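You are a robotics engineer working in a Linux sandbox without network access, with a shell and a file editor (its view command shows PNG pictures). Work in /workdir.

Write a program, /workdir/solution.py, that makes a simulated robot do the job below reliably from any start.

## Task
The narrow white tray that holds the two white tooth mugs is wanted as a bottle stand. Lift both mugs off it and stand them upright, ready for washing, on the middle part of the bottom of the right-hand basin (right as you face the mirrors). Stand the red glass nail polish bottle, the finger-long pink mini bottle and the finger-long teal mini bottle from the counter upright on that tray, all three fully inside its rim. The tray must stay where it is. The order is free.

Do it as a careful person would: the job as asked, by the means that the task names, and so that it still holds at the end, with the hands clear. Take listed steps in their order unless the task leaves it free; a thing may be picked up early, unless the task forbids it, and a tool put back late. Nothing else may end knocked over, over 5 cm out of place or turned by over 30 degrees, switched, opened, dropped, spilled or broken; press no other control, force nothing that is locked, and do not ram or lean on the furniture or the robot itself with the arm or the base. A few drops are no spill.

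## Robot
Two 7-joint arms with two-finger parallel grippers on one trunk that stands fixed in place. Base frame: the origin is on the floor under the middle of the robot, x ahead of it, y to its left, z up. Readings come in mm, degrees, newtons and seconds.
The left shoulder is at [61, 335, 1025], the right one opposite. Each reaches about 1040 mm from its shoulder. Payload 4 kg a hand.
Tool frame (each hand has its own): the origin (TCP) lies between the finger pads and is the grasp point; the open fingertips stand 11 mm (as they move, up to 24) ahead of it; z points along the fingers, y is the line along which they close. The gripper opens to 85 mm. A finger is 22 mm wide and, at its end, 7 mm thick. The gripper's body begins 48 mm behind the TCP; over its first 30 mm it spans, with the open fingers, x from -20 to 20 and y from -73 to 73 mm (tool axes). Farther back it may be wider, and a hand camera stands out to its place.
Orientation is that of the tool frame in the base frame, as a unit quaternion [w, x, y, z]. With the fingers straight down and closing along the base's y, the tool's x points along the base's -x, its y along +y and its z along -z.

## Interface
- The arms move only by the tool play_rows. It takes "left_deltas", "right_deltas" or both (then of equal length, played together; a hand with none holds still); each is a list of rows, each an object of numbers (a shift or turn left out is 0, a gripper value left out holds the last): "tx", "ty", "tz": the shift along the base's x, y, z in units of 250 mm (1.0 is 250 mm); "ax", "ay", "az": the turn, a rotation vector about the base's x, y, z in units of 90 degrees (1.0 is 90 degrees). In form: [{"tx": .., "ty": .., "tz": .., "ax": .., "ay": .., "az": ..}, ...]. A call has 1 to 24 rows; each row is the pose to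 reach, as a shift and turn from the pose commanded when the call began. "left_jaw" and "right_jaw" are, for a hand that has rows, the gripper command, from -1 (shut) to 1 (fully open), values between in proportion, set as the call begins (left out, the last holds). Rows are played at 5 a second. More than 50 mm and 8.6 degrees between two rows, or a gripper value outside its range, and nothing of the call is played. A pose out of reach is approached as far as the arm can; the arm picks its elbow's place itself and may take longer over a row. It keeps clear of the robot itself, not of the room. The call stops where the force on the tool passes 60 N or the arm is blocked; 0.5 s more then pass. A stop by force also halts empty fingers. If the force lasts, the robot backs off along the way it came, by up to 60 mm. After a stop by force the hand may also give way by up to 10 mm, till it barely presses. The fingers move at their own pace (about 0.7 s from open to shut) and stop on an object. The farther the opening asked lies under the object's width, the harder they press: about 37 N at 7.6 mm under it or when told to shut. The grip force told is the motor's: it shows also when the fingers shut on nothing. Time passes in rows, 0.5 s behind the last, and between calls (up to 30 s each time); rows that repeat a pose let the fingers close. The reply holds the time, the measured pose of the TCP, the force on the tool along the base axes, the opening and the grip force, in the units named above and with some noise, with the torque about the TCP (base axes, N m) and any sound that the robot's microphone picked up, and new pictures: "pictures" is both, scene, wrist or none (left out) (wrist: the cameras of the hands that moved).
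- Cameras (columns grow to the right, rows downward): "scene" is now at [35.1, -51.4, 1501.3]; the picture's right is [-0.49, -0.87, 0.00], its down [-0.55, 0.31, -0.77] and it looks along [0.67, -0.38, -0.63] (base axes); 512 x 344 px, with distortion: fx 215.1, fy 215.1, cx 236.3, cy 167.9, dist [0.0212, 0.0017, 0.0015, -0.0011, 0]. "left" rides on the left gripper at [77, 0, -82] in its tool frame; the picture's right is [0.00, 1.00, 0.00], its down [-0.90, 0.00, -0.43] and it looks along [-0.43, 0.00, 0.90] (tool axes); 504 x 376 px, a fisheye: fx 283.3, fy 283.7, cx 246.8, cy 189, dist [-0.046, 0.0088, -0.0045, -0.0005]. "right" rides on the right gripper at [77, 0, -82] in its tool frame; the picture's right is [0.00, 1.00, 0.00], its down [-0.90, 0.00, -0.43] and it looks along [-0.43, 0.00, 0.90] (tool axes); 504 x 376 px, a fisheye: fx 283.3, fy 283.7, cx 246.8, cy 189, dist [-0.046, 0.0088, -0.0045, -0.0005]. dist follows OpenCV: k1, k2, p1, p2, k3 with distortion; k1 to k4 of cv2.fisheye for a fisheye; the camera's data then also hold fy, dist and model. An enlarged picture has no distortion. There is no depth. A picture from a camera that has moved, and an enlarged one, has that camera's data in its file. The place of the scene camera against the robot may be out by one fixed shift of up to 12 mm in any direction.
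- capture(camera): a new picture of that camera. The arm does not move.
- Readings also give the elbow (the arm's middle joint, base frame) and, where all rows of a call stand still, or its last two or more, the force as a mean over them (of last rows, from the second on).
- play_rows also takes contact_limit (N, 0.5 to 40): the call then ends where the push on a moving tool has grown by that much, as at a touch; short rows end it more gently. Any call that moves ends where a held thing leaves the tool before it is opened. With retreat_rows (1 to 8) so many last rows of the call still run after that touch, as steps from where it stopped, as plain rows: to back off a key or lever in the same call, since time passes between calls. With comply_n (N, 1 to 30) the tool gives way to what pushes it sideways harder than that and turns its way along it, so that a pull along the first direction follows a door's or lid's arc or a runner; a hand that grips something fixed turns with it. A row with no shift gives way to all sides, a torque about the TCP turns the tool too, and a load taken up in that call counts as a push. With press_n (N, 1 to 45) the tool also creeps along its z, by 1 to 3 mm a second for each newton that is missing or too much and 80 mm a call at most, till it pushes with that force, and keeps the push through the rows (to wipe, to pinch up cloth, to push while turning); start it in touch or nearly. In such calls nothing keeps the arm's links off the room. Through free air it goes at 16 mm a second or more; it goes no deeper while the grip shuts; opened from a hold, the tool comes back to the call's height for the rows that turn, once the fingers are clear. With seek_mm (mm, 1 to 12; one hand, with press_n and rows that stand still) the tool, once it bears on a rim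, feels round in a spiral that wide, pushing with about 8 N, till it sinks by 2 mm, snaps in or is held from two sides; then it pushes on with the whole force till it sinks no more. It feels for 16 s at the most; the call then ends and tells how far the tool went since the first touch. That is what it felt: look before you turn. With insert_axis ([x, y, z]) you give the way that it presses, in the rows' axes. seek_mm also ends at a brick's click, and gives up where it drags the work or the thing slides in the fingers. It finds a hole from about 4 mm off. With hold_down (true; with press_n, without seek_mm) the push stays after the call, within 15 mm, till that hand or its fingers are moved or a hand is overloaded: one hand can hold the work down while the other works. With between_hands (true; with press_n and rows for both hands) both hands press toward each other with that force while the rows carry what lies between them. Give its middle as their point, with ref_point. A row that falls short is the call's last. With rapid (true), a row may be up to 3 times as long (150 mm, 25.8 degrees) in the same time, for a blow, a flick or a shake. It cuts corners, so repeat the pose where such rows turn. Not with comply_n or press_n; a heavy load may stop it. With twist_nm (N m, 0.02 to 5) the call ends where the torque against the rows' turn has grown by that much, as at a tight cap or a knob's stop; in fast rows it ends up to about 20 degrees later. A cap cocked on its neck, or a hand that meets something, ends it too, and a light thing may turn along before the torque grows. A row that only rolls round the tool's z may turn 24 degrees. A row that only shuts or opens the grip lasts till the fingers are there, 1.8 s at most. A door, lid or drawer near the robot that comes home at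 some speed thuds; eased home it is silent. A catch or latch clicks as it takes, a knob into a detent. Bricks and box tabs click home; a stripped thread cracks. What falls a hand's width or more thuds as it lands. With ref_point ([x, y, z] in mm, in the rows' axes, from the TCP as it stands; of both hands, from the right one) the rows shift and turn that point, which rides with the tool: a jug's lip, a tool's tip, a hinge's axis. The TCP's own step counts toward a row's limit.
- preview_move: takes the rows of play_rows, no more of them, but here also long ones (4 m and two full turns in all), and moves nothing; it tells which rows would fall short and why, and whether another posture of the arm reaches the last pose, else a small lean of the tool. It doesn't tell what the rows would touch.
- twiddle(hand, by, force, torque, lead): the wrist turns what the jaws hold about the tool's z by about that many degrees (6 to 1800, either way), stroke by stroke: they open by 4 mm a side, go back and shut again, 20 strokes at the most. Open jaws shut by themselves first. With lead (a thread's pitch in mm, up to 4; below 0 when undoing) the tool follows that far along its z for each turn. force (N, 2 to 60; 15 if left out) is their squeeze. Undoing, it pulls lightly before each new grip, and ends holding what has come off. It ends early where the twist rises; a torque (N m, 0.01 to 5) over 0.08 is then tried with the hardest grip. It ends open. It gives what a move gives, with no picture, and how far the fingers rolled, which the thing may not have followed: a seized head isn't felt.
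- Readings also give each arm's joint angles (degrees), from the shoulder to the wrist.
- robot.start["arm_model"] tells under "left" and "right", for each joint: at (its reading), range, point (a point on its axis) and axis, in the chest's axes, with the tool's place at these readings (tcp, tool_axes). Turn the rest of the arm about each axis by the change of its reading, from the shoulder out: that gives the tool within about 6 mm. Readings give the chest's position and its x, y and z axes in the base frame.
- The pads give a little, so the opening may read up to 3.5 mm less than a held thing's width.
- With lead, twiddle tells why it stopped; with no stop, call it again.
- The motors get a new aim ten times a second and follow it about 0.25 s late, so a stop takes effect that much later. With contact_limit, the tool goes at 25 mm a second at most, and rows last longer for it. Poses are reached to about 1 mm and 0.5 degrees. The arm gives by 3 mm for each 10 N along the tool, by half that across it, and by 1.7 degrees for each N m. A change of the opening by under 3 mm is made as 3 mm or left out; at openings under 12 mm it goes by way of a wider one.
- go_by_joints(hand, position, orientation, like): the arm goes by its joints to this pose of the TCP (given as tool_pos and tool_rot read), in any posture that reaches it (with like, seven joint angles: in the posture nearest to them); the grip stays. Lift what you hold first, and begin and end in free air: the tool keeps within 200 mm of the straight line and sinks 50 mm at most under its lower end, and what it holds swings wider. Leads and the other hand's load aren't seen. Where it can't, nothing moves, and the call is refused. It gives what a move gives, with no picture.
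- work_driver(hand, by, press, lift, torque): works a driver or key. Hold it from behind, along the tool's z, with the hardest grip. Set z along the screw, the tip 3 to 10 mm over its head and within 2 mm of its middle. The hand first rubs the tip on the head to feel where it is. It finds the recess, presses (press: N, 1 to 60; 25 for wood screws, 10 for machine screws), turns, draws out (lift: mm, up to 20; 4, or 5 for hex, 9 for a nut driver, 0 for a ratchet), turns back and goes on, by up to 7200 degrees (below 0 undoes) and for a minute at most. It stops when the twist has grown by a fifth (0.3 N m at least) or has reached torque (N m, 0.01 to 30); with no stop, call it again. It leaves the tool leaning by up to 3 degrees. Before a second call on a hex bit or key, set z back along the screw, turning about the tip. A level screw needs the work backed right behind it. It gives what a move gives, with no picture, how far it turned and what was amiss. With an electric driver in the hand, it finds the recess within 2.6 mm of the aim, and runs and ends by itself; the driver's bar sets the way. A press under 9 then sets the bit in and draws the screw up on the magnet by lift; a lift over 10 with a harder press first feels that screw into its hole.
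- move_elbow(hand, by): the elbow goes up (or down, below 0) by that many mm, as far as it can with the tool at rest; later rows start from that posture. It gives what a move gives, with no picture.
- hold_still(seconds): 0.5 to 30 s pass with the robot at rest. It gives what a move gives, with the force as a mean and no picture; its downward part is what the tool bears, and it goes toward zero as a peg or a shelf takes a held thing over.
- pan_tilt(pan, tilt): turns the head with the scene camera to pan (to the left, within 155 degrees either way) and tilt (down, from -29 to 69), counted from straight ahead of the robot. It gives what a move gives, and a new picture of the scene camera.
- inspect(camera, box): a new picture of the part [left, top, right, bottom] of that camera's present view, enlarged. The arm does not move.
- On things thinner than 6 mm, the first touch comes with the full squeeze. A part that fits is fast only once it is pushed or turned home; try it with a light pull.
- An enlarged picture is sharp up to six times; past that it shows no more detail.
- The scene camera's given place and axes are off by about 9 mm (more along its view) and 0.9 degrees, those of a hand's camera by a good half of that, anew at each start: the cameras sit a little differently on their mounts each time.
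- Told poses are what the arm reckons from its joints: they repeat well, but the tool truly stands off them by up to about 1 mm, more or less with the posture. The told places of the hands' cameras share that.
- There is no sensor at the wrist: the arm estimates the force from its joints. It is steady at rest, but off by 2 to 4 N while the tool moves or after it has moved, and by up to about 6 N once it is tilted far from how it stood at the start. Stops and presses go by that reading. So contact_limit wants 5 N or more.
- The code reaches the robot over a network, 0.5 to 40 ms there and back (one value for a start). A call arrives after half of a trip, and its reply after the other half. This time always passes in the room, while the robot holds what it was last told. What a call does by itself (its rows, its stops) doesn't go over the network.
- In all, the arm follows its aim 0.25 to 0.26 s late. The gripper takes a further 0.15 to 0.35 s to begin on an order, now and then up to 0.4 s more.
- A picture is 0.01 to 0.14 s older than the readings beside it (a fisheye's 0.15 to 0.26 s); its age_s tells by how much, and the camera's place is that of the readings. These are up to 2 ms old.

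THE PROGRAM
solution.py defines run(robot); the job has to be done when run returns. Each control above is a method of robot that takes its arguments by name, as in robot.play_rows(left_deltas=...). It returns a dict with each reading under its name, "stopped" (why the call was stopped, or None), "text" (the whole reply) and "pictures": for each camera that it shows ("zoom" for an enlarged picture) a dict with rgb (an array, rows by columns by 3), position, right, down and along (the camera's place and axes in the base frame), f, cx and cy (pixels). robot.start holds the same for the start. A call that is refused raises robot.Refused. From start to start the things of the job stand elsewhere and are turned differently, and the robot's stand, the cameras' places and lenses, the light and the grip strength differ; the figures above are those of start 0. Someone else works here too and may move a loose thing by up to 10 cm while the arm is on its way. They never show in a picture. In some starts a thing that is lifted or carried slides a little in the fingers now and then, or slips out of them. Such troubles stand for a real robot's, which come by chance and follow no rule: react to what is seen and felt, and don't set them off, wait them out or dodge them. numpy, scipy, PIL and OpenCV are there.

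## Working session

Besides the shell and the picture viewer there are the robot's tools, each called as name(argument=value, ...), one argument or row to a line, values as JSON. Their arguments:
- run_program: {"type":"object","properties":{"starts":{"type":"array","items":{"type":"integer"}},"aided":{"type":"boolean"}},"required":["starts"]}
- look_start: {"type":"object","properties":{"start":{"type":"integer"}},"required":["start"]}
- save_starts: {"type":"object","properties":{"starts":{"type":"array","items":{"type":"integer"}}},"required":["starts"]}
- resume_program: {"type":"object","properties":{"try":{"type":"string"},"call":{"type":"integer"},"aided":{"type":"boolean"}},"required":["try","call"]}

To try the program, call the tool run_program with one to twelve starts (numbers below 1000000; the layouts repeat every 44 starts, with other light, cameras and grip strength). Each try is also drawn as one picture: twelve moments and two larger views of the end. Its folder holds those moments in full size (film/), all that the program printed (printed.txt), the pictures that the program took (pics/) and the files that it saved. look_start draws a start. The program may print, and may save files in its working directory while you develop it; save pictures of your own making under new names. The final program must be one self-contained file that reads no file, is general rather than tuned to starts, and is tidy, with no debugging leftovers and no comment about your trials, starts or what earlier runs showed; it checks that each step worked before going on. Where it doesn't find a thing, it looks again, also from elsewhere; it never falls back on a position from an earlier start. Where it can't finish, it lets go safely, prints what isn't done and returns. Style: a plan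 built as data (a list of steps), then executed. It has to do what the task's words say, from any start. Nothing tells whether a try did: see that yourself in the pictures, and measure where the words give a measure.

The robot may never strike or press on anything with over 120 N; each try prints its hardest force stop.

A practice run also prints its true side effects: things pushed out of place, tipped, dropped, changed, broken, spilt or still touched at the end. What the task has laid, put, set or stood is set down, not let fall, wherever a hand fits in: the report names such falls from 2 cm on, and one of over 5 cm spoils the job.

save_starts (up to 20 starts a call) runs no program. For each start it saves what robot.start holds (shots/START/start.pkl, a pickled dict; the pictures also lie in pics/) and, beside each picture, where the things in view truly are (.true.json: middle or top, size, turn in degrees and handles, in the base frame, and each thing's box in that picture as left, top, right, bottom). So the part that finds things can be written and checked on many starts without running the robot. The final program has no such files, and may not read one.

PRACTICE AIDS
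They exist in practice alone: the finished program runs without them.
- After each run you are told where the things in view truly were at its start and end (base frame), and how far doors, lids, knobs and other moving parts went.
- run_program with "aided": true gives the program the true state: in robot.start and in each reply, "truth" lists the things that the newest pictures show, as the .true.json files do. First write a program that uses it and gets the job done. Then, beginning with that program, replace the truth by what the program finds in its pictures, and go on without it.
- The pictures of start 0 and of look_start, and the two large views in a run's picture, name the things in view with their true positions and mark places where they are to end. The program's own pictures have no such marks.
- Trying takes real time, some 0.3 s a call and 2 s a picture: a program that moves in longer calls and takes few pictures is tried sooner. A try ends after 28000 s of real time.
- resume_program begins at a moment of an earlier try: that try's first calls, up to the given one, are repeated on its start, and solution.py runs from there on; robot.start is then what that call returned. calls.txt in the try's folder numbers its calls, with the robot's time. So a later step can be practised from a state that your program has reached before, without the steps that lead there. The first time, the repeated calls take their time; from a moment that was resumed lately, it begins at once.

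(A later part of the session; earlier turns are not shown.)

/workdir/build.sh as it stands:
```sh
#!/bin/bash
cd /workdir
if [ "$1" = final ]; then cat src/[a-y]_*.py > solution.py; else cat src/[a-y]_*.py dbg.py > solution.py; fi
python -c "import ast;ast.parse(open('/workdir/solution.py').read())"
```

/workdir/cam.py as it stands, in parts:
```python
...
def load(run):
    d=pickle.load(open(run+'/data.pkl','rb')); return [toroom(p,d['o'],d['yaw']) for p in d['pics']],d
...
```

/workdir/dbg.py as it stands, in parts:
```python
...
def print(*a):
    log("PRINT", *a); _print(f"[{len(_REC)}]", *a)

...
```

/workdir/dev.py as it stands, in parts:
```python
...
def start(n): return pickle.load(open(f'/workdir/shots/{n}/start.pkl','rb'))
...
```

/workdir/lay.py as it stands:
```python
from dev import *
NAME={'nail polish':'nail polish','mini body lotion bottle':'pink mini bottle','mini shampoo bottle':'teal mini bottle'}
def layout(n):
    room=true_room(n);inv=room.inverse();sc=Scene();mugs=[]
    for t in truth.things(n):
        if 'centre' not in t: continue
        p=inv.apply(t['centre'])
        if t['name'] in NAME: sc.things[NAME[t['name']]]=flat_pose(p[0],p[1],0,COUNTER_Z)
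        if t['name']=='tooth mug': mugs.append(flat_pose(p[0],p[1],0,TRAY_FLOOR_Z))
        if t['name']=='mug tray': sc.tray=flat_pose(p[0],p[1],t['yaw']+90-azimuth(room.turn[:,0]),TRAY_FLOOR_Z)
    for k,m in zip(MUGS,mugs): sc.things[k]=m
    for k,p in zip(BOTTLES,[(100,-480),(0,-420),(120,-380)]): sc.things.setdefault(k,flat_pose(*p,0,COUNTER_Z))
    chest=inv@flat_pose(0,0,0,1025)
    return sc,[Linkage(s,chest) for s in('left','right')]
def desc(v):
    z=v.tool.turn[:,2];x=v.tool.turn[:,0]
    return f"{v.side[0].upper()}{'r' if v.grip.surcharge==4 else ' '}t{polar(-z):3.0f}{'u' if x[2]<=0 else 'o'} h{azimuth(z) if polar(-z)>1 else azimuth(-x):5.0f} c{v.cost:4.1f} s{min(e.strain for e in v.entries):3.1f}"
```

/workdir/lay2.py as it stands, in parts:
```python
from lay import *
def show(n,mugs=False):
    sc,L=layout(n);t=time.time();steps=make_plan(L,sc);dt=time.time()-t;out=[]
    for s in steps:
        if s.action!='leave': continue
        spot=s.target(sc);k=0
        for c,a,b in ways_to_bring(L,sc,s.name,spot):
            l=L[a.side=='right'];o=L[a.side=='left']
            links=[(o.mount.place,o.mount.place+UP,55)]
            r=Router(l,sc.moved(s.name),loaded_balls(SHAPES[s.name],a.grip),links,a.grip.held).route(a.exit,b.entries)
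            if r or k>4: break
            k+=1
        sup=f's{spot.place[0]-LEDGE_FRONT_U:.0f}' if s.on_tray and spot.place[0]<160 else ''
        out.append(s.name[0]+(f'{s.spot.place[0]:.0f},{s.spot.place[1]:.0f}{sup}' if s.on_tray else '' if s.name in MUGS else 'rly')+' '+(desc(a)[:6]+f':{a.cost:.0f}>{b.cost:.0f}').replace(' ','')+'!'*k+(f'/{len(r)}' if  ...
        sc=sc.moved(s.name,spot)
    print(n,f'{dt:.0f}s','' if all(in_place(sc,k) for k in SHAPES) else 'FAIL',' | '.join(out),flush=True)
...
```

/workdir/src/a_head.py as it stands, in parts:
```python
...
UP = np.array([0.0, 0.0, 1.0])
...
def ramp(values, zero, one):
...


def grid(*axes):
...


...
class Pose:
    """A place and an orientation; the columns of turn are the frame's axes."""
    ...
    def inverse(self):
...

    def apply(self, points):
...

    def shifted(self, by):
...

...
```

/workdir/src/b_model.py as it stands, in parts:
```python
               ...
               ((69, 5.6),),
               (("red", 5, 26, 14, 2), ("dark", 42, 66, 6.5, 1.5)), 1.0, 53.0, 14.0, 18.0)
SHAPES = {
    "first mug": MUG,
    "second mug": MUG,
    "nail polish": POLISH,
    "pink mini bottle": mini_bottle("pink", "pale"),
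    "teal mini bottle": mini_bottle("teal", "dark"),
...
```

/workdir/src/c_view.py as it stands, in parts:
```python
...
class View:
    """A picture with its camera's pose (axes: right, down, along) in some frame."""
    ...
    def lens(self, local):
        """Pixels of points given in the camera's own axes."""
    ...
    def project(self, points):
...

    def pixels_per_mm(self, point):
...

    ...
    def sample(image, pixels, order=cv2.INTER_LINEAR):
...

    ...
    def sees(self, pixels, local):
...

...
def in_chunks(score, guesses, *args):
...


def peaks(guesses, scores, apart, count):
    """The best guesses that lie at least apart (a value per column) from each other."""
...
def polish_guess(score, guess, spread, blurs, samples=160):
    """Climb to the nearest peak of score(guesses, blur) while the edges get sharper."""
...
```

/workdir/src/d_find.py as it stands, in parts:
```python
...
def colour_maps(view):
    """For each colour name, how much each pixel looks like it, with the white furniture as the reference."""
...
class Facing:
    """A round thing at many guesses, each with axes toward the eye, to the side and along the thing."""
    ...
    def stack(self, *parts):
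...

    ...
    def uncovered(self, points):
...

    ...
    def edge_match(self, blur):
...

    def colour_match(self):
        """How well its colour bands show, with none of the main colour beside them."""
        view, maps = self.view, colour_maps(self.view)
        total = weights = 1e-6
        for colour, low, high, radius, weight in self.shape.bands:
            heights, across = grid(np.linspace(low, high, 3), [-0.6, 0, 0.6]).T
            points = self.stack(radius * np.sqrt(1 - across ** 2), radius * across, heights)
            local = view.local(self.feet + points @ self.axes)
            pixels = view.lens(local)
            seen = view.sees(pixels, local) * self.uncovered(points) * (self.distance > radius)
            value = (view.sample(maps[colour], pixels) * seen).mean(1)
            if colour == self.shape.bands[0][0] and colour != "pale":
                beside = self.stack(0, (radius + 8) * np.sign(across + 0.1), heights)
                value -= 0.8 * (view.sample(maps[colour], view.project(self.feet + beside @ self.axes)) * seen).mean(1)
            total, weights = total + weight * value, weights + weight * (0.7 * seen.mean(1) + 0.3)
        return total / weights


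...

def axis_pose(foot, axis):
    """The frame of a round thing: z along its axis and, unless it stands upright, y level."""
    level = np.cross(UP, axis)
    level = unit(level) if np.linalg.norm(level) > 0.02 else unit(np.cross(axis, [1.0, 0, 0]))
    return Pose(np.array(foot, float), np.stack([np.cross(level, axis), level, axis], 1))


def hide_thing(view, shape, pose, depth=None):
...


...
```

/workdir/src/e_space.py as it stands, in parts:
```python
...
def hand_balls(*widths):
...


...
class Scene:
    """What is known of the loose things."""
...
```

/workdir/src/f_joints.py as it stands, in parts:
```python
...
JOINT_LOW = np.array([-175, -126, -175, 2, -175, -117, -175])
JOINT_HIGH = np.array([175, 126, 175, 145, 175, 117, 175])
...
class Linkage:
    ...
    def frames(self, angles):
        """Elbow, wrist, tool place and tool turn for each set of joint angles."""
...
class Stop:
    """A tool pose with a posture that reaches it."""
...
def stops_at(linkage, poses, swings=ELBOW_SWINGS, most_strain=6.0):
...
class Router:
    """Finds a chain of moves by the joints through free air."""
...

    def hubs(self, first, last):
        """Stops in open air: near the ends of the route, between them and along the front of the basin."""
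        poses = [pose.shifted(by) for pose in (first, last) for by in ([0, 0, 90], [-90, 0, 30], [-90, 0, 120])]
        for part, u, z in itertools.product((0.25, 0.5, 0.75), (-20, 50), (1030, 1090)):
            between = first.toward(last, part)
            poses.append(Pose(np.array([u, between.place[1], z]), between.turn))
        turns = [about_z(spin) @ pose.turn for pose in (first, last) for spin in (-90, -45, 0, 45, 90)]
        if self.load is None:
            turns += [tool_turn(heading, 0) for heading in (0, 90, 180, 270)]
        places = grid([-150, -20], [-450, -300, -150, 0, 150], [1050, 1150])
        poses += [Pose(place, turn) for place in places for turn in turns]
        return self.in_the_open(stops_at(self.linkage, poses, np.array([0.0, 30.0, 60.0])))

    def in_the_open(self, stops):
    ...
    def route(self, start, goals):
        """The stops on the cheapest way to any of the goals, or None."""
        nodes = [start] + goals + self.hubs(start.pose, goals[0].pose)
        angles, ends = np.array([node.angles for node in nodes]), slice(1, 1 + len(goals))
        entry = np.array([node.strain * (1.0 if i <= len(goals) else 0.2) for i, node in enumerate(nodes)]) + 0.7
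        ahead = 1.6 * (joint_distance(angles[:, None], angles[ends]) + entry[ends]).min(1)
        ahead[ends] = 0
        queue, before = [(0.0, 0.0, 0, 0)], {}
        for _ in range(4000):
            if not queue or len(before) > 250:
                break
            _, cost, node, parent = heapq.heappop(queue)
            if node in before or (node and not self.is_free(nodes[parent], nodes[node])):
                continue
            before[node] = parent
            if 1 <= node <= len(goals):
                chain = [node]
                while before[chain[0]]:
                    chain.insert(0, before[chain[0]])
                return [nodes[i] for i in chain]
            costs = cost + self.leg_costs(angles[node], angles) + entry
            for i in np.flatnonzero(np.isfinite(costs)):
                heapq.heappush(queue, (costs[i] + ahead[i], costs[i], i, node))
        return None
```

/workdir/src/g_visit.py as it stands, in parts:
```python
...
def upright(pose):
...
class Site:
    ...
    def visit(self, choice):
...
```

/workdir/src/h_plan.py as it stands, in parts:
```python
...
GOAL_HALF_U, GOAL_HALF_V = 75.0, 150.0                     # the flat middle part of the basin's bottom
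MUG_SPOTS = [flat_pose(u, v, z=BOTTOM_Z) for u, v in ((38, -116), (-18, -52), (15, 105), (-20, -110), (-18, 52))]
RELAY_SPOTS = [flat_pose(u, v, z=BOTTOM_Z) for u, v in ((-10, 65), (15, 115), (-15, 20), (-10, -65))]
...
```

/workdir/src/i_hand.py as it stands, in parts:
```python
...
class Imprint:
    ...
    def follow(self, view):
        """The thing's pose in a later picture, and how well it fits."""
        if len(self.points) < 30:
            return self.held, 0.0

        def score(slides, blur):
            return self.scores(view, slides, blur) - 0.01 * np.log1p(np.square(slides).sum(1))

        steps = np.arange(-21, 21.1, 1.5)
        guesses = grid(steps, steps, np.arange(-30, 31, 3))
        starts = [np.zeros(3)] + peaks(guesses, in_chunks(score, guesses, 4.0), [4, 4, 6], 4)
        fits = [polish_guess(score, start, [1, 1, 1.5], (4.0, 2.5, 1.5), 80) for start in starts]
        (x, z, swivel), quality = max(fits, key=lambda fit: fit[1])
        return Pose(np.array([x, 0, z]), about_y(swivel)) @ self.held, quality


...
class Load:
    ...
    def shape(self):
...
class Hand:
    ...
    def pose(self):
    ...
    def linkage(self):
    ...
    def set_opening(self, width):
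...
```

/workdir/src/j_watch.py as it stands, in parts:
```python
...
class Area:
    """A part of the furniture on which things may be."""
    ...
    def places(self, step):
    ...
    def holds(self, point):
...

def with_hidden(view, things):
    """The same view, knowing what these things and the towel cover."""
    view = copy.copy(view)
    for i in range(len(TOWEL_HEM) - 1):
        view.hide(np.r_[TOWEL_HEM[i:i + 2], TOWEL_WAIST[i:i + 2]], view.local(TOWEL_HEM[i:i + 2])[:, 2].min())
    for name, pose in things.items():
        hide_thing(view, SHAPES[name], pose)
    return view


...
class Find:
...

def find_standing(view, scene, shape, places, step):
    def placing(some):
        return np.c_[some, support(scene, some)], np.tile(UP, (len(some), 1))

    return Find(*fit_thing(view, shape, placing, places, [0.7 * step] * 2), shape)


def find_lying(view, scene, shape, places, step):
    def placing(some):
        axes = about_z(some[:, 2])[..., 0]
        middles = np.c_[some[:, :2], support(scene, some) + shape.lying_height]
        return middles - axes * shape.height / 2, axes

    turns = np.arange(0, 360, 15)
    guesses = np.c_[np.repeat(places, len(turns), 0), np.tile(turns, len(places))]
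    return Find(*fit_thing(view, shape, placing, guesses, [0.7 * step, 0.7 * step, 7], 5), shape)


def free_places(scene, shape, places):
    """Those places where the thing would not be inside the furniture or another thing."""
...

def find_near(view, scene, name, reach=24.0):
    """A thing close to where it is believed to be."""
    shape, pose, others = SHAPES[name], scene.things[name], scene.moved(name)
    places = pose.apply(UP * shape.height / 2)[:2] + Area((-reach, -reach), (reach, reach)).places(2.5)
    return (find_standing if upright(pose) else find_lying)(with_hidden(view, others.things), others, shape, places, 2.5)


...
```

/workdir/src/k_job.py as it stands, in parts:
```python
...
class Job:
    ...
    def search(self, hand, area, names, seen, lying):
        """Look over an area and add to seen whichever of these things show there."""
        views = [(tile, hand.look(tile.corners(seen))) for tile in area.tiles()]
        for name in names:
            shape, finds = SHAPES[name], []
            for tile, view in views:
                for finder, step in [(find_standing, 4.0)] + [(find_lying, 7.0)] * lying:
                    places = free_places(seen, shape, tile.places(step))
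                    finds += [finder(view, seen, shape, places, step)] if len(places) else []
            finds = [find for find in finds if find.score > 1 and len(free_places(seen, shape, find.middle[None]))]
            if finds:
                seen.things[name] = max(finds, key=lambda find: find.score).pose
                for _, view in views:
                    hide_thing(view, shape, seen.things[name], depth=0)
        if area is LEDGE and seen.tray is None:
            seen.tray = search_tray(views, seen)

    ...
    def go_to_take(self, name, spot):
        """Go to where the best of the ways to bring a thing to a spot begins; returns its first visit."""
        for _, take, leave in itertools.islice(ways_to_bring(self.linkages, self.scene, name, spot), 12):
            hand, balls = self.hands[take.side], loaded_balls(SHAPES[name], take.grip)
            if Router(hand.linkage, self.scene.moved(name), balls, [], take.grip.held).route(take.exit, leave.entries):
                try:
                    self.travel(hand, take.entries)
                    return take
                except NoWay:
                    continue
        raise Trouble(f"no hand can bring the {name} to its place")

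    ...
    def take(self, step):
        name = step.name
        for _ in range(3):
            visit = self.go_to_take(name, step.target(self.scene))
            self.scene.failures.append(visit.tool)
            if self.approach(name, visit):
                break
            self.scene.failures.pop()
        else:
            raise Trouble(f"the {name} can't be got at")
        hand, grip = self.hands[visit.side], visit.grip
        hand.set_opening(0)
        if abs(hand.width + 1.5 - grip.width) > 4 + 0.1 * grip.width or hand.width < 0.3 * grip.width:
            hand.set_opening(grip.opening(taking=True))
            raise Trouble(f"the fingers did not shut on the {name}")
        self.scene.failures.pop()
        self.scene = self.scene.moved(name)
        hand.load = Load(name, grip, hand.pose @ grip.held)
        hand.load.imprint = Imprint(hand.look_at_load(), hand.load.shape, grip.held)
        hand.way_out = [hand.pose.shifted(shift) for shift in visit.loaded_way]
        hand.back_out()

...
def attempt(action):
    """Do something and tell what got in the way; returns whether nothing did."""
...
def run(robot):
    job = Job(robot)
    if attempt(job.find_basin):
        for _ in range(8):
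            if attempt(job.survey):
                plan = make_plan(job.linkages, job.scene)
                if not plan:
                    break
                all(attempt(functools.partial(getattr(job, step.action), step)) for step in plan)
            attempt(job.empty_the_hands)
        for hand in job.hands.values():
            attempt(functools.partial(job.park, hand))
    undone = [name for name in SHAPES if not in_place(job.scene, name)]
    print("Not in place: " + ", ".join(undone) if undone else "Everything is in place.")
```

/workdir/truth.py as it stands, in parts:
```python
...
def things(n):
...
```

View /workdir/v/a.png

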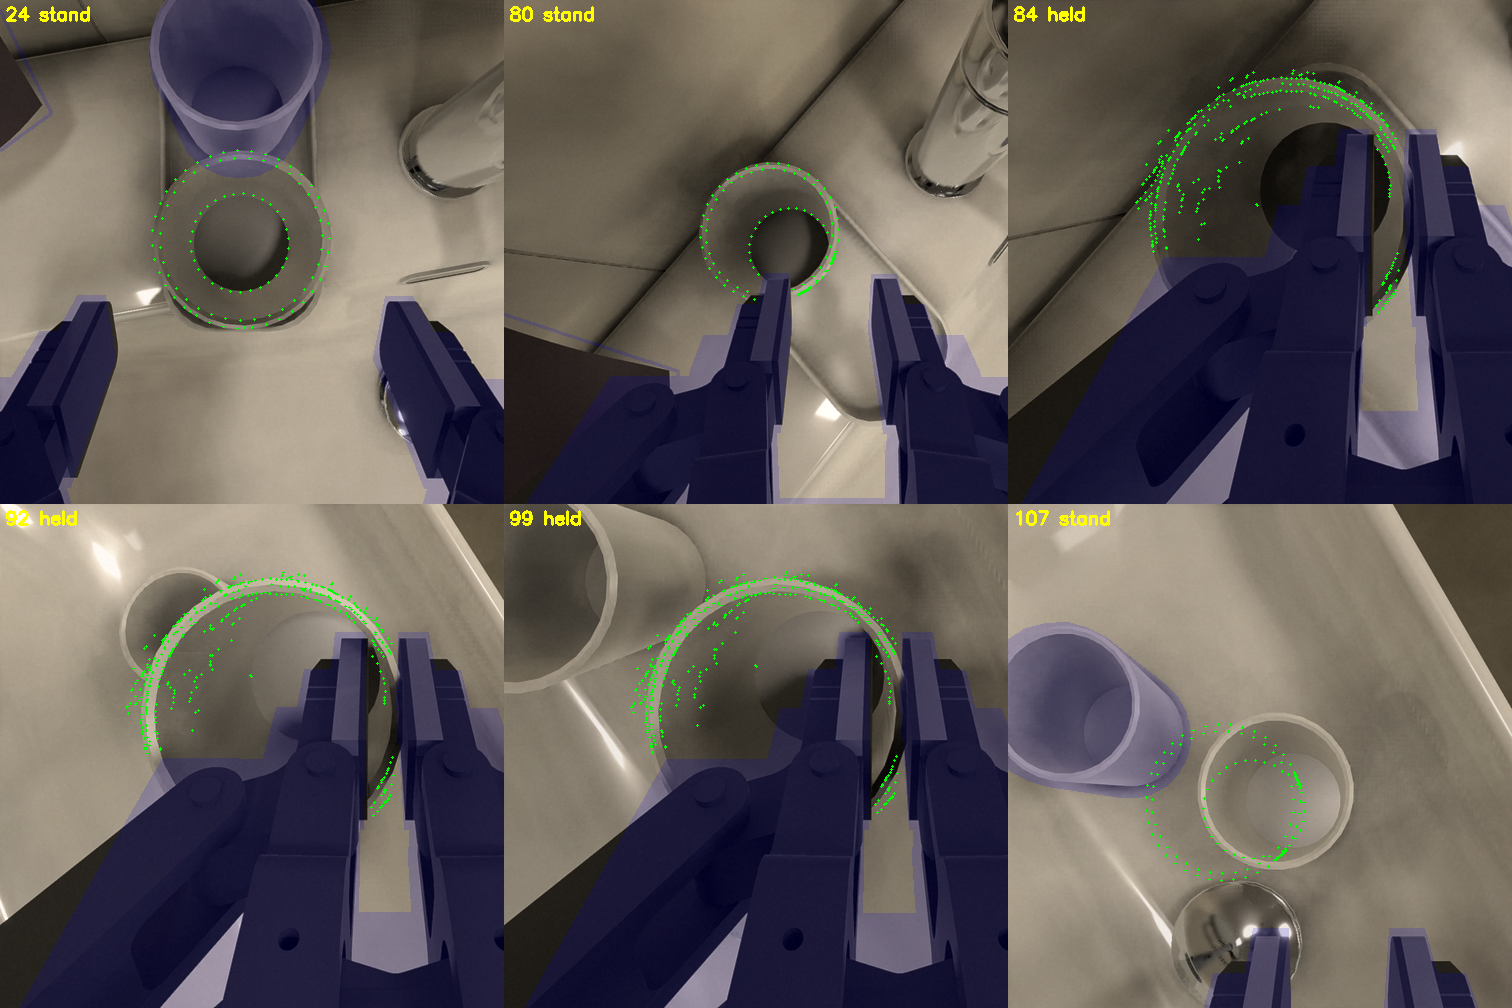

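```bash
cd /workdir && export OMP_NUM_THREADS=1 OPENBLAS_NUM_THREADS=1 && cp -r src src_old2 && python - <<'E'
import re
def sub(f,a,b,n=1):
    s=open(f).read(); assert s.count(a)>=1,(f,a); open(f,'w').write(s.replace(a,b) if n==0 else s.replace(a,b,n))
sub('src/b_model.py','("dark", 42, 66, 6.5, 1.5)), 1.0, 53.0, 14.0, 18.0)','("dark", 42, 66, 6.5, 1.5)), 1.0, 65.0, 14.0, 18.0)')
s=open('src/d_find.py').read()
a=s.index('    def colour_match(self):');b=s.index('def axis_pose')
s=s[:a]+'''    def colour_match(self, trust):
        """How well its colour bands show, with none of the telling colour beside them.

        Bands that can't be seen along its axis count as much as trust.
        """
        view, maps, telling = self.view, colour_maps(self.view), self.shape.bands[0][0]
        sums = np.zeros((2, 2, len(self.feet))) + np.array([0.2 * trust, 0.2])[:, None]
        for colour, low, high, radius, weight in self.shape.bands:
            heights, across = grid(np.linspace(low, high, 3), [-0.6, 0, 0.6]).T
            points = self.stack(radius * np.sqrt(1 - across ** 2), radius * across, heights)
            local = view.local(self.feet + points @ self.axes)
            pixels = view.lens(local)
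            exposed = self.uncovered(points) * ramp(self.distance, radius, radius + 15)
            seen = view.sees(pixels, local) * exposed
            value = view.sample(maps[colour], pixels)
            if colour == telling != "pale":
                beside = self.stack(0, (radius + 8) * np.sign(across + 0.1), heights)
                value = value - 0.8 * view.sample(maps[colour], view.project(self.feet + beside @ self.axes))
            sums[:1 + (colour == telling)] += weight * np.mean([value * seen, 0.7 * seen + 0.3 * exposed], 2)
        of_all, of_telling = sums[:, 0] / sums[:, 1]
        return np.minimum(of_all, 2 * of_telling)


def fit_thing(view, shape, placing, guesses, spread, trust):
    """The best pose of a thing, its edge match and its colour match; placing maps guesses to feet and axes."""
    def score(some, blur):
        facing = Facing(view, shape, *placing(some))
        return facing.edge_match(blur) + shape.colour_weight * facing.colour_match(trust)

    spread = np.asarray(spread, float)
    colours = in_chunks(lambda some: Facing(view, shape, *placing(some)).colour_match(trust), guesses)
    guesses = guesses[colours >= min(0.3, np.sort(colours)[-min(500, len(colours))])]
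    scale = view.pixels_per_mm(placing(guesses)[0].mean(0))
    wide = float(np.clip(0.7 * spread[0] * scale, 1.5, 5.0))
    starts = peaks(guesses, in_chunks(score, guesses, wide), 4 * spread, 1 + len(spread))
    fits = [polish_guess(score, start, spread, (wide, (wide + 1.2) / 2, 1.2), 100) for start in starts]
    feet, axes = placing(max(fits, key=lambda fit: fit[1])[0][None])
    facing = Facing(view, shape, feet, axes)
    return axis_pose(feet[0], axes[0]), float(facing.edge_match(1.2)[0]), float(facing.colour_match(trust)[0])


'''+s[b:]
open('src/d_find.py','w').write(s)
f='src/j_watch.py'
sub(f,'def find_standing(view, scene, shape, places, step):','def find_standing(view, scene, shape, places, step, trust=0.0):')
sub(f,'places, [0.7 * step] * 2), shape)','places, [0.7 * step] * 2, trust), shape)')
sub(f,'def find_lying(view, scene, shape, places, step):','def find_lying(view, scene, shape, places, step, trust=0.0):')
sub(f,'[0.7 * step, 0.7 * step, 7], 5), shape)','[0.7 * step, 0.7 * step, 7], trust), shape)')
sub(f,'    return (find_standing if upright(pose) else find_lying)(with_hidden(view, others.things), others, shape, places, 2.5)','    finder = find_standing if upright(pose) else find_lying\n    return finder(with_hidden(view, others.things), others, shape, places, 2.5, trust=0.6)')
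E
cat > regress.py <<'E'
"""python regress.py RUN...: refit the recorded close finds near the truth"""
from dev import *
TN={"first mug":"tooth mug","nail polish":"nail polish","pink mini bottle":"mini body lotion bottle","teal mini bottle":"mini shampoo bottle"}
rng=np.random.default_rng(0)
for run in sys.argv[1:]:
    seen=set()
    for d in pickle.load(open(run+'/finds.pkl','rb')):
        if d['tag']!='stand': continue
        sh=SHAPES[d['name']];room=Pose(*d['room']).inverse();v=View(d['pic'],Pose(*d['pose']));v.free=d['free'];fit=d['fit'][0]
        ts=[room.apply(t['centre']) for t in d['truth'] if t['name']==TN[d['name']]]
        if not ts: continue
        t=min(ts,key=lambda p:np.linalg.norm(p[:2]-fit[:2]));dist=np.linalg.norm(v.pose.place-fit)
        false=np.linalg.norm(t[:2]-fit[:2])>22
        if dist>300 and not false: continue
        c=fit[:2] if false else t[:2]+rng.normal(0,4,2)
        f=find_standing(v,Scene(),sh,c+Area((-24,-24),(24,24)).places(2.5),2.5,0.0 if false else 0.6)
        e=np.linalg.norm(f.pose.place[:2]-t[:2])
        if (false and f.score>0.9) or (not false and (e>3.5 or f.score<1.25)):
            print(run[5:],d['i'],d['name'][:6],'FALSE' if false else 'true',f'd{dist:.0f} off{np.linalg.norm(v.pose.place[:2]-t[:2]):.0f} err{e:.1f} e{f.edges:.2f} c{f.colours:.2f} s{f.score:.2f} (was e{d["e"]:.2f} c{d["c"]:.2f})',f.pose.place.round())
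E
python regress.py runs/015_start0 runs/015_start1
```

```text
015_start0 118 pink m true d286 off144 err3.8 e0.59 c0.99 s1.75 (was e0.60 c1.00) [245. 112. 929.]
015_start0 143 first  FALSE d474 off208 err57.2 e0.49 c0.83 s1.36 (was e0.27 c1.00) [ -2.   1. 827.]
015_start0 143 first  FALSE d479 off208 err57.2 e0.45 c0.83 s1.24 (was e0.45 c1.00) [ -2.   1. 827.]
015_start0 196 nail p true d290 off37 err3.6 e0.40 c0.80 s1.29 (was e0.40 c0.81) [ 135. -368.  813.]
015_start0 212 first  FALSE d479 off208 err57.4 e0.47 c0.83 s1.30 (was e0.47 c1.00) [ -2.   2. 827.]
015_start0 212 first  FALSE d479 off208 err57.3 e0.42 c0.83 s1.17 (was e0.42 c1.00) [ -2.   1. 827.]
015_start0 263 first  FALSE d479 off208 err57.4 e0.47 c0.83 s1.32 (was e0.47 c1.00) [ -2.   1. 827.]
015_start0 263 first  FALSE d479 off208 err57.2 e0.42 c0.83 s1.18 (was e0.42 c1.00) [ -2.   1. 827.]
015_start0 314 first  FALSE d474 off208 err57.3 e0.47 c0.83 s1.30 (was e0.26 c1.00) [ -2.   1. 827.]
015_start0 314 first  FALSE d478 off208 err57.2 e0.43 c0.83 s1.19 (was e0.43 c1.00) [ -2.   1. 827.]
015_start0 320 nail p FALSE d463 off316 err2.6 e0.67 c0.78 s1.71 (was e0.19 c0.42) [ 131. -369.  813.]
015_start0 399 first  FALSE d479 off208 err57.3 e0.46 c0.83 s1.27 (was e0.46 c1.00) [ -2.   1. 827.]
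015_start0 399 first  FALSE d479 off208 err57.3 e0.42 c0.83 s1.16 (was e0.42 c1.00) [ -2.   1. 827.]
015_start0 420 teal m true d300 off177 err4.4 e0.65 c0.95 s1.81 (was e0.65 c0.96) [201. 108. 929.]
015_start0 463 first  FALSE d465 off200 err59.0 e0.47 c0.83 s1.31 (was e0.47 c1.00) [ -2.   3. 827.]
015_start0 463 first  FALSE d465 off200 err59.0 e0.43 c0.83 s1.20 (was e0.43 c1.00) [ -2.   3. 827.]
015_start1 112 first  FALSE d473 off203 err55.0 e0.42 c0.83 s1.17 (was e0.42 c1.00) [  6.   7. 827.]
015_start1 112 first  FALSE d473 off203 err54.2 e0.43 c0.83 s1.19 (was e0.43 c1.00) [  5.   6. 827.]
015_start1 141 first  FALSE d476 off204 err53.0 e0.42 c0.83 s1.16 (was e0.42 c0.99) [  5.   5. 827.]
015_start1 141 first  FALSE d471 off204 err51.7 e0.40 c0.83 s1.12 (was e0.22 c1.00) [  5.   4. 827.]
015_start1 208 first  FALSE d480 off202 err57.8 e0.46 c0.83 s1.27 (was e0.46 c1.00) [  8.   9. 827.]
015_start1 208 first  FALSE d479 off202 err57.0 e0.44 c0.83 s1.22 (was e0.44 c1.00) [  8.   8. 827.]
015_start1 242 first  FALSE d476 off204 err52.8 e0.43 c0.83 s1.19 (was e0.43 c1.00) [  6.   5. 827.]
015_start1 242 first  FALSE d476 off204 err51.8 e0.43 c0.83 s1.19 (was e0.43 c1.00) [  5.   4. 827.]
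015_start1 312 first  FALSE d480 off243 err72.9 e0.34 c0.83 s0.95 (was e0.27 c1.00) [ 11.  24. 827.]
015_start1 312 first  FALSE d484 off243 err72.9 e0.34 c0.83 s0.95 (was e0.34 c0.99) [ 11.  24. 827.]
015_start1 356 first  FALSE d473 off203 err55.3 e0.44 c0.83 s1.22 (was e0.44 c1.00) [  5.   7. 827.]
```

```bash
cd /workdir && export OMP_NUM_THREADS=1 OPENBLAS_NUM_THREADS=1 && python - <<'E'
def sub(f,a,b,n=1):
    s=open(f).read(); assert s.count(a)>=1,(f,a); open(f,'w').write(s.replace(a,b) if n==0 else s.replace(a,b,n))
f='src/k_job.py'
sub(f,'''        for name in names:
            shape, finds = SHAPES[name], []
            for tile, view in views:
                for finder, step in [(find_standing, 4.0)] + [(find_lying, 7.0)] * lying:
                    places = free_places(seen, shape, tile.places(step))
                    finds += [finder(view, seen, shape, places, step)] if len(places) else []
            finds = [find for find in finds if find.score > 1 and len(free_places(seen, shape, find.middle[None]))]
            if finds:
                seen.things[name] = max(finds, key=lambda find: find.score).pose
                for _, view in views:
                    hide_thing(view, shape, seen.things[name], depth=0)
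''','''
        def note(name, finds):
            finds = [find for find in finds if find.score > 1 and len(free_places(seen, find.shape, find.middle[None]))]
            if finds:
                seen.things[name] = max(finds, key=lambda find: find.score).pose

        for name, pose in self.scene.things.items():
            if name in names:
                note(name, [find_near(view, self.scene, name) for tile, view in views if tile.holds(pose.place)])
        for name in names:
            if name not in seen.things:
                note(name, [find for tile, view in views for find in find_in(view, seen, SHAPES[name], tile, lying)])
''')
sub(f,'''        hand, grip = self.hands[visit.side], visit.grip
        hand.set_opening(0)
''','''        hand, grip = self.hands[visit.side], visit.grip
        hand.set_opening(0)
        middle = grip.held.apply(UP * SHAPES[name].height / 2)
        off = hand.pose.inverse().apply(self.scene.things[name].apply(UP * SHAPES[name].height / 2)) - middle
        grip = replace(grip, held=grip.held.shifted(off * [1, 0, 1]))
''')
sub(f,'''        middle = grip.held.apply(UP * SHAPES[name].height / 2)
        off = hand.pose.inverse().apply(self.scene.things[name].apply(UP * SHAPES[name].height / 2)) - middle
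''','''        off = hand.pose.inverse().apply(self.scene.things[name].place) - grip.held.place
''')
sub(f,'for _ in range(8):\n            if attempt(job.survey)','for _ in range(12):\n            if attempt(job.survey)')
sub(f,'self.scene, name, spot), 12):','self.scene, name, spot), 20):')
f='src/j_watch.py'
sub(f,'''def with_hidden(view, things):
    """The same view, knowing what these things and the towel cover."""''','''def with_hidden(view, things, depth=None):
    """The same view, knowing what these things and the towel cover."""''')
sub(f,'hide_thing(view, SHAPES[name], pose)','hide_thing(view, SHAPES[name], pose, depth)')
sub(f,'''def find_near(view''','''def find_in(view, scene, shape, area, lying):
    """The best fits of a thing anywhere in an area, leaving out what the known things take up in the picture."""
    view = with_hidden(view, scene.things, depth=0)
    for finder, step in [(find_standing, 4.0)] + [(find_lying, 7.0)] * lying:
        if len(places := free_places(scene, shape, area.places(step))):
            yield finder(view, scene, shape, places, step)


def find_near(view''')
f='src/f_joints.py'
sub(f,'''    def hubs(self, first, last):
        """Stops in open air: near the ends of the route, between them and along the front of the basin."""
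''','''    def hubs(self, start, goal):
        """Stops in open air: near the ends of the route, between them and along the front of the basin."""
        first, last = start.pose, goal.pose
''')
sub(f,'''        return self.in_the_open(stops_at(self.linkage, poses, np.array([0.0, 30.0, 60.0])))
''','''        stops = stops_at(self.linkage, poses, np.array([0.0, 30.0, 60.0]))
        return self.in_the_open(stops + (self.wrist_turns(start.angles, goal.angles) if self.load is None else []))

    def wrist_turns(self, start, goal):
        """Stops scattered round the joints' direct way, by which an empty hand can change its wrist's posture."""
        angles = np.linspace(start, goal, 500) + np.random.default_rng(0).normal(0, [15, 15, 15, 20, 20, 20, 10], (500, 7))
        places, turns = self.linkage.frames(angles)[2:]
        fine = (((angles > JOINT_LOW + 10) & (angles < JOINT_HIGH - 10)).all(1) & (np.abs(angles[:, [1, 5]]) > 12).all(1)
                & (places[:, 0] > -450) & (places[:, 2] > 1000) & (places[:, 2] < 1400))
        return [Stop(Pose(places[i], turns[i]), angles[i], 4.0) for i in np.flatnonzero(fine)]
''')
sub(f,'self.hubs(start.pose, goals[0].pose)','self.hubs(start, goals[0])')
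sub('src/h_plan.py','((38, -116), (-18, -52), (15, 105), (-20, -110), (-18, 52))','((30, -108), (-26, -45), (15, 105), (-20, -108), (-26, 45))')
f='src/i_hand.py'
sub(f,'''        """The thing's pose in a later picture, and how well it fits."""''','''        """The thing's pose in a later picture, and how well it fits."""''')
E
python - <<'E'
from dev import *
import lay
sc,L=lay.layout(1)
for side,st,g in ((0,[-5,12,60,79,-11,94,-78],[35,33,0,67,-165,-53,149]),(0,[-92,16,-58,76,14,95,-104],[31,40,0,48,-169,-64,-23]),(1,[11,48,-47,44,56,73,136],[-6,41,29,71,138,-49,46])):
    l=L[side];mk=lambda a:lay.Stop(lay.Pose(*l.frames(np.array(a,float))[2:]),np.array(a,float))
    o=L[1-side];t=time.time();r=lay.Router(l,sc,lay.hand_balls(85),[(o.mount.place,o.mount.place+UP,55)]).route(mk(st),[mk(g)])
    print(time.time()-t,r and [(s.pose.place.round().tolist(),s.angles.round().tolist()) for s in r])
E
```

```text
2.3352530002593994 [([73.0, 597.0, 1261.0], [43.0, 17.0, 51.0, 93.0, -114.0, -27.0, 47.0]), ([50.0, 264.0, 1030.0], [23.0, 29.0, 0.0, 77.0, -163.0, -53.0, 120.0]), ([42.0, 107.0, 1056.0], [35.0, 33.0, 0.0, 67.0, -165.0, -53.0, 149.0])]
0.766395092010498 [([-14.0, 161.0, 1179.0], [-29.0, 22.0, -43.0, 106.0, -91.0, 39.0, -55.0]), ([-150.0, 0.0, 1050.0], [9.0, 30.0, -58.0, 88.0, -146.0, -48.0, -18.0]), ([101.0, 115.0, 1090.0], [31.0, 40.0, 0.0, 48.0, -169.0, -64.0, -23.0])]
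1.4246504306793213 [([-20.0, -150.0, 1150.0], [23.0, 20.0, 0.0, 71.0, 29.0, 78.0, 109.0]), ([112.0, -407.0, 1194.0], [3.0, 22.0, 5.0, 84.0, 67.0, 39.0, 92.0]), ([127.0, -415.0, 983.0], [-6.0, 41.0, 29.0, 71.0, 138.0, -49.0, 46.0])]
```

```bash
cd /workdir && export OMP_NUM_THREADS=1 OPENBLAS_NUM_THREADS=1 && ./build.sh && (python lay2.py $(seq 0 21) > lay_a.txt 2>&1 & python lay2.py $(seq 22 43) > lay_b.txt 2>&1; wait); cat lay_a.txt lay_b.txt | cut -c1-210
```

```text
0 11s  f Rrt36:5>3/2 | s Lt54:6>9/2 | p-47,9 Rt46:4>3/2 | n47,-9s22 Rt30:0>1/2 | t0,0 Rt38:2>6/2
1 5s  s Lt30:2>0/1 | f Rrt36:3>3/2 | p47,-9 Rt46:1>2/2 | n-47,9s16 Rt30:1>1/2 | t0,0 Rt38:1>6/2
2 7s  s Rrt36:4>2/2 | f Lt46:6>9/1 | n47,-9 Rt54:10>7/2 | p0,0 Rt46:2>3/2 | t-47,9 Rt30:0>4/2
3 7s  s Rt30:2>1/2 | f Rrt36:3>5/2 | n47,9 Rt38:2>6/2 | p0,0 Rt30:1>3/2 | t-47,-9 Rt15:0>3/2
4 8s  s Lrt36:10>3/2 | f Lrt36:10>3/1 | p0,-9 Rt54:1>8/2 | n-47,9 Rt54:1>7/2 | trly Rt15:1>0/2 | t47,9 Lt54:1>14/1
5 7s  s Lrt36:5>2/2 | f Lrt36:7>4/1 | prly Rt15:4>0/2 | p0,-9 Lt46:1>2/1 | n47,9 Lt62:2>10/2 | t-47,9 Rt46:1>11/2
6 6s  f Lrt27:4>2/2 | s Rrt36:3>3/2 | prly Rt0:0>0/1 | p-47,9 Lt46:1>2/2 | t0,-9 Rt30:1>3/2 | n47,9s24 Rt30:1>5/2
7 5s  f Rrt36:5>3/1 | s Rrt36:3>3/2 | n0,-9 Rt38:1>1/2 | p-47,9 Rt54:1>8/2 | t47,9 Rt54:1>7/2
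8 9s  f Rt38:6>1/2 | s Rrt36:10>3/2 | p-47,9 Rt38:7>9/2 | n0,-9 Rt38:0>5/2 | t47,9 Rt30:0>9/2
9 6s  f Lt30:3>0/2 | s Lrt36:4>4/1 | n-47,9 Rt38:1>2/2 | p0,0 Rt38:1>7/2 | t47,-9s24 Rt30:1>4/2
10 9s  f Lrt27:5>2/2 | s Lrt36:10>4/1 | prly Rt15:1>0/2 | p-47,-9 Lt46:2>7/1 | n0,9 Rt54:1>9/2 | trly Rt15:6>0/2 | t47,-9 Rt46:1>3/1
11 6s  f Lt15:3>0/2 | s Lrt27:3>3/2 | nrly Rt15:6>0/2 | n-47,9 Lt46:1>2/1 | p0,0 Rt46:5>8/2 | t47,-9s20 Lt46:1>3/2
12 7s  f Lt30:3>1/2 | s Rrt36:3>3/2 | p-47,-9 Rt38:1>3!!/2 | t0,9 Rt30:1>2/2 | n47,-9 Rt30:0>5/2
13 15s  f Rrt36:10>2/2 | s Rt46:8>7/2 | p-47,9 Rt46:4>13/3 | t0,-9 Rt54:1>12/2 | n47,9 Rt46:2>12/2
14 6s  s Lrt36:6>2/2 | f Rrt36:6>3/2 | p47,-9 Rt46:1>5/3 | t-47,-9 Rt46:1>2/3 | n0,9 Rt38:8>10/2
15 5s  s Lrt36:5>2/2 | f Rrt36:4>3/2 | p47,-9 Rt38:1>2/2 | n-47,9 Rt30:1>1/2 | t0,0 Rt30:0>11/2
16 8s  f Lt46:5>2/2 | s Lrt27:10>3/2 | prly Rt15:1>0/2 | p-47,-9 Lt46:2>7/1 | n0,9 Rt54:1>9/2 | trly Rt15:9>0/2 | t47,-9 Lt46:1>3/1
17 5s  s Rrt27:4>2/2 | f Rrt36:5>3/1 | p0,-9 Rt46:2>4/2 | n47,9 Rt15:8>13/2 | t-47,9 Rt30:0>3/2
18 5s  s Lrt27:6>2/2 | f Lrt18:4>3/1 | p-47,9 Lt38:1>1/2 | n0,-9 Lt54:1>7/2 | t47,9s24 Lt8:14>12/3
19 5s  s Lrt27:5>2/2 | f Lrt18:3>3/1 | n47,-9 Rt54:1>2/2 | p-47,-9 Rt54:6>5/2 | t0,9 Rt54:1>22/2
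20 6s  s Lt38:7>1/2 | f Lrt27:8>3/2 | p47,9 Lt46:9>11/2 | n0,-9 Rt54:1>9/2 | t-47,9 Lt54:4>6/2
21 6s  f Lt30:3>1/2 | s Lrt36:4>3/1 | n-47,-9 Rt46:1>3/2 | p0,0 Rt54:2>3/2 | trly Rt15:14>1/2 | t47,9s25 Lt30:1>2/1
22 7s  s Lt46:9>1/2 | f Rrt36:6>3/2 | p0,9 Rt54:2>6/2 | n47,-9 Rt46:1>8/2 | t-47,-9 Rt46:1>9/3
23 5s  f Lrt36:6>3/2 | s Lrt36:4>3/2 | p47,9 Rt54:1>7/2 | t-47,9 Rt54:1>6/2 | n0,-9 Rt38:4>11/3
24 8s  f Rrt36:5>3/1 | s Lt46:5>9/1 | p-47,-9 Rt46:1>3/2 | t0,9 Rt38:3>10/2 | n47,-9 Rt54:1>7/2
25 10s  s Lrt36:5>2/2 | f Rrt36:11>3/2 | n0,-9 Rt46:1>4/2 | p47,9 Rt62:3>14/2 | t-47,9 Rt46:1>3/2
26 11s  f Lrt36:6>2/2 | s Lt54:10>7/2 | n0,9 Rt54:1>6/2 | p-47,-9 Rt54:1>18/3 | t47,-9 Rt46:1>6/2
27 8s  f Rt30:2>1/2 | s Rrt36:7>5/2 | p-47,-9 Rt38:4>9/2 | n0,0 Rt38:1>5/2 | t47,9 Rt30:1>3/2
28 13s  f Rrt36:8>2/2 | s Lt54:10>9/2 | n0,9 Rt54:1>5/3 | p-47,-9 Rt54:2>16/2 | t47,-9 Rt38:9>8/2
29 6s  s Rrt27:4>2/2 | f Rrt36:5>3/2 | n47,9 Rt46:1>4/2 | p0,-9 Rt46:1>8/2 | t-47,9 Rt30:0>3/2
30 12s  s Lt38:9>2/2 | f Rt46:3>4/1 | f Rt15:1>1/1 | n47,9 Rt54:1>4/2 | p0,0 Rt54:2>16/2 | trly Rt15:0>3/2 | t-47,-9 Lt30:6>10/1
31 10s  f Rrt36:6>2/2 | s Rrt36:11>3/2 | p0,9 Rt54:1>5/3 | n47,-9 Rt30:1>7/2 | t-47,-9 Rt54:2>19/3
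32 10s  f Lrt27:5>2/2 | s Lrt27:8>3/2 | prly Rt46:4>6/2 | p-47,-9 Lt46:1>8/1 | n0,9 Lt54:1>9/2 | t47,-9 Lt38:1>9/2
33 7s  f Lt46:6>1/2 | s Lrt27:9>3/1 | n0,9 Lt54:2>3/2 | prly Lt8:12>5/2 | p-47,-9 Lt54:1>10/1 | t47,-9 Lt46:1>3/2
34 6s  s Rrt36:6>2/2 | f Lrt36:7>3/1 | p0,-9 Rt54:1>5/2 | n-47,9 Rt30:1>6/2 | t47,9 Rt54:2>13/2
35 4s  f Lrt36:4>3/2 | s Rrt36:3>3/2 | p-47,9 Rt46:1>2/2 | n0,-9 Rt54:2>6/2 | t47,9 Rt54:2>7/3
36 6s  s Lrt27:4>2/2 | f Lrt27:7>3/2 | n47,9 Lt46:1>4/2 | p0,-9 Rt54:1>11/2 | t-47,9 Rt38:1>6/2
37 6s  s Rrt36:7>3/1 | f Rrt36:3>3/2 | prly Rt15:4>1/2 | p47,9 Rt54:2>5/1 | t-47,9 Rt38:1>5/2 | n0,-9 Rt38:1>10/2
38 6s  s Lt38:3>1/2 | f Rrt36:4>3/2 | n47,-9 Rt38:1>7/2 | p0,0 Rt30:0>3/2 | t-47,9 Rt30:1>2/2
39 5s  s Lrt36:5>2/2 | f Lrt36:6>4/1 | p47,9 Rt46:2>3/2 | n0,-9 Rt38:0>6/2 | t-47,9 Rt38:0>6/2
40 11s  s Rt54:7>2/2 | f Lt54:8>9/2 | prly Rt15:4>1/2 | p47,9 Lt54:1>11/1 | nrly Rt15:1>0/1 | n0,-9 Lt46:1>14/2 | t-47,9 Rt54:1>2/2
41 5s  s Rrt36:6>2/2 | f Lrt27:8>3/1 | p0,-9 Rt46:2>5/2 | n-47,9 Rt38:1>6/2 | t47,9 Rt46:1>11/3
42 5s  f Rrt36:6>2/2 | s Rrt36:4>3/1 | prly Rt0:1>0/2 | p47,9 Rt46:1>3/1 | t-47,9 Rt62:2>2/2 | n0,-9 Rt38:1>10/2
43 8s  s Lt38:2>1/2 | f Lrt36:11>3/1 | p47,9 Rt46:6>10/2 | n0,-9 Rt38:2>5/2 | t-47,9s13 Rt46:1>2/2
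```

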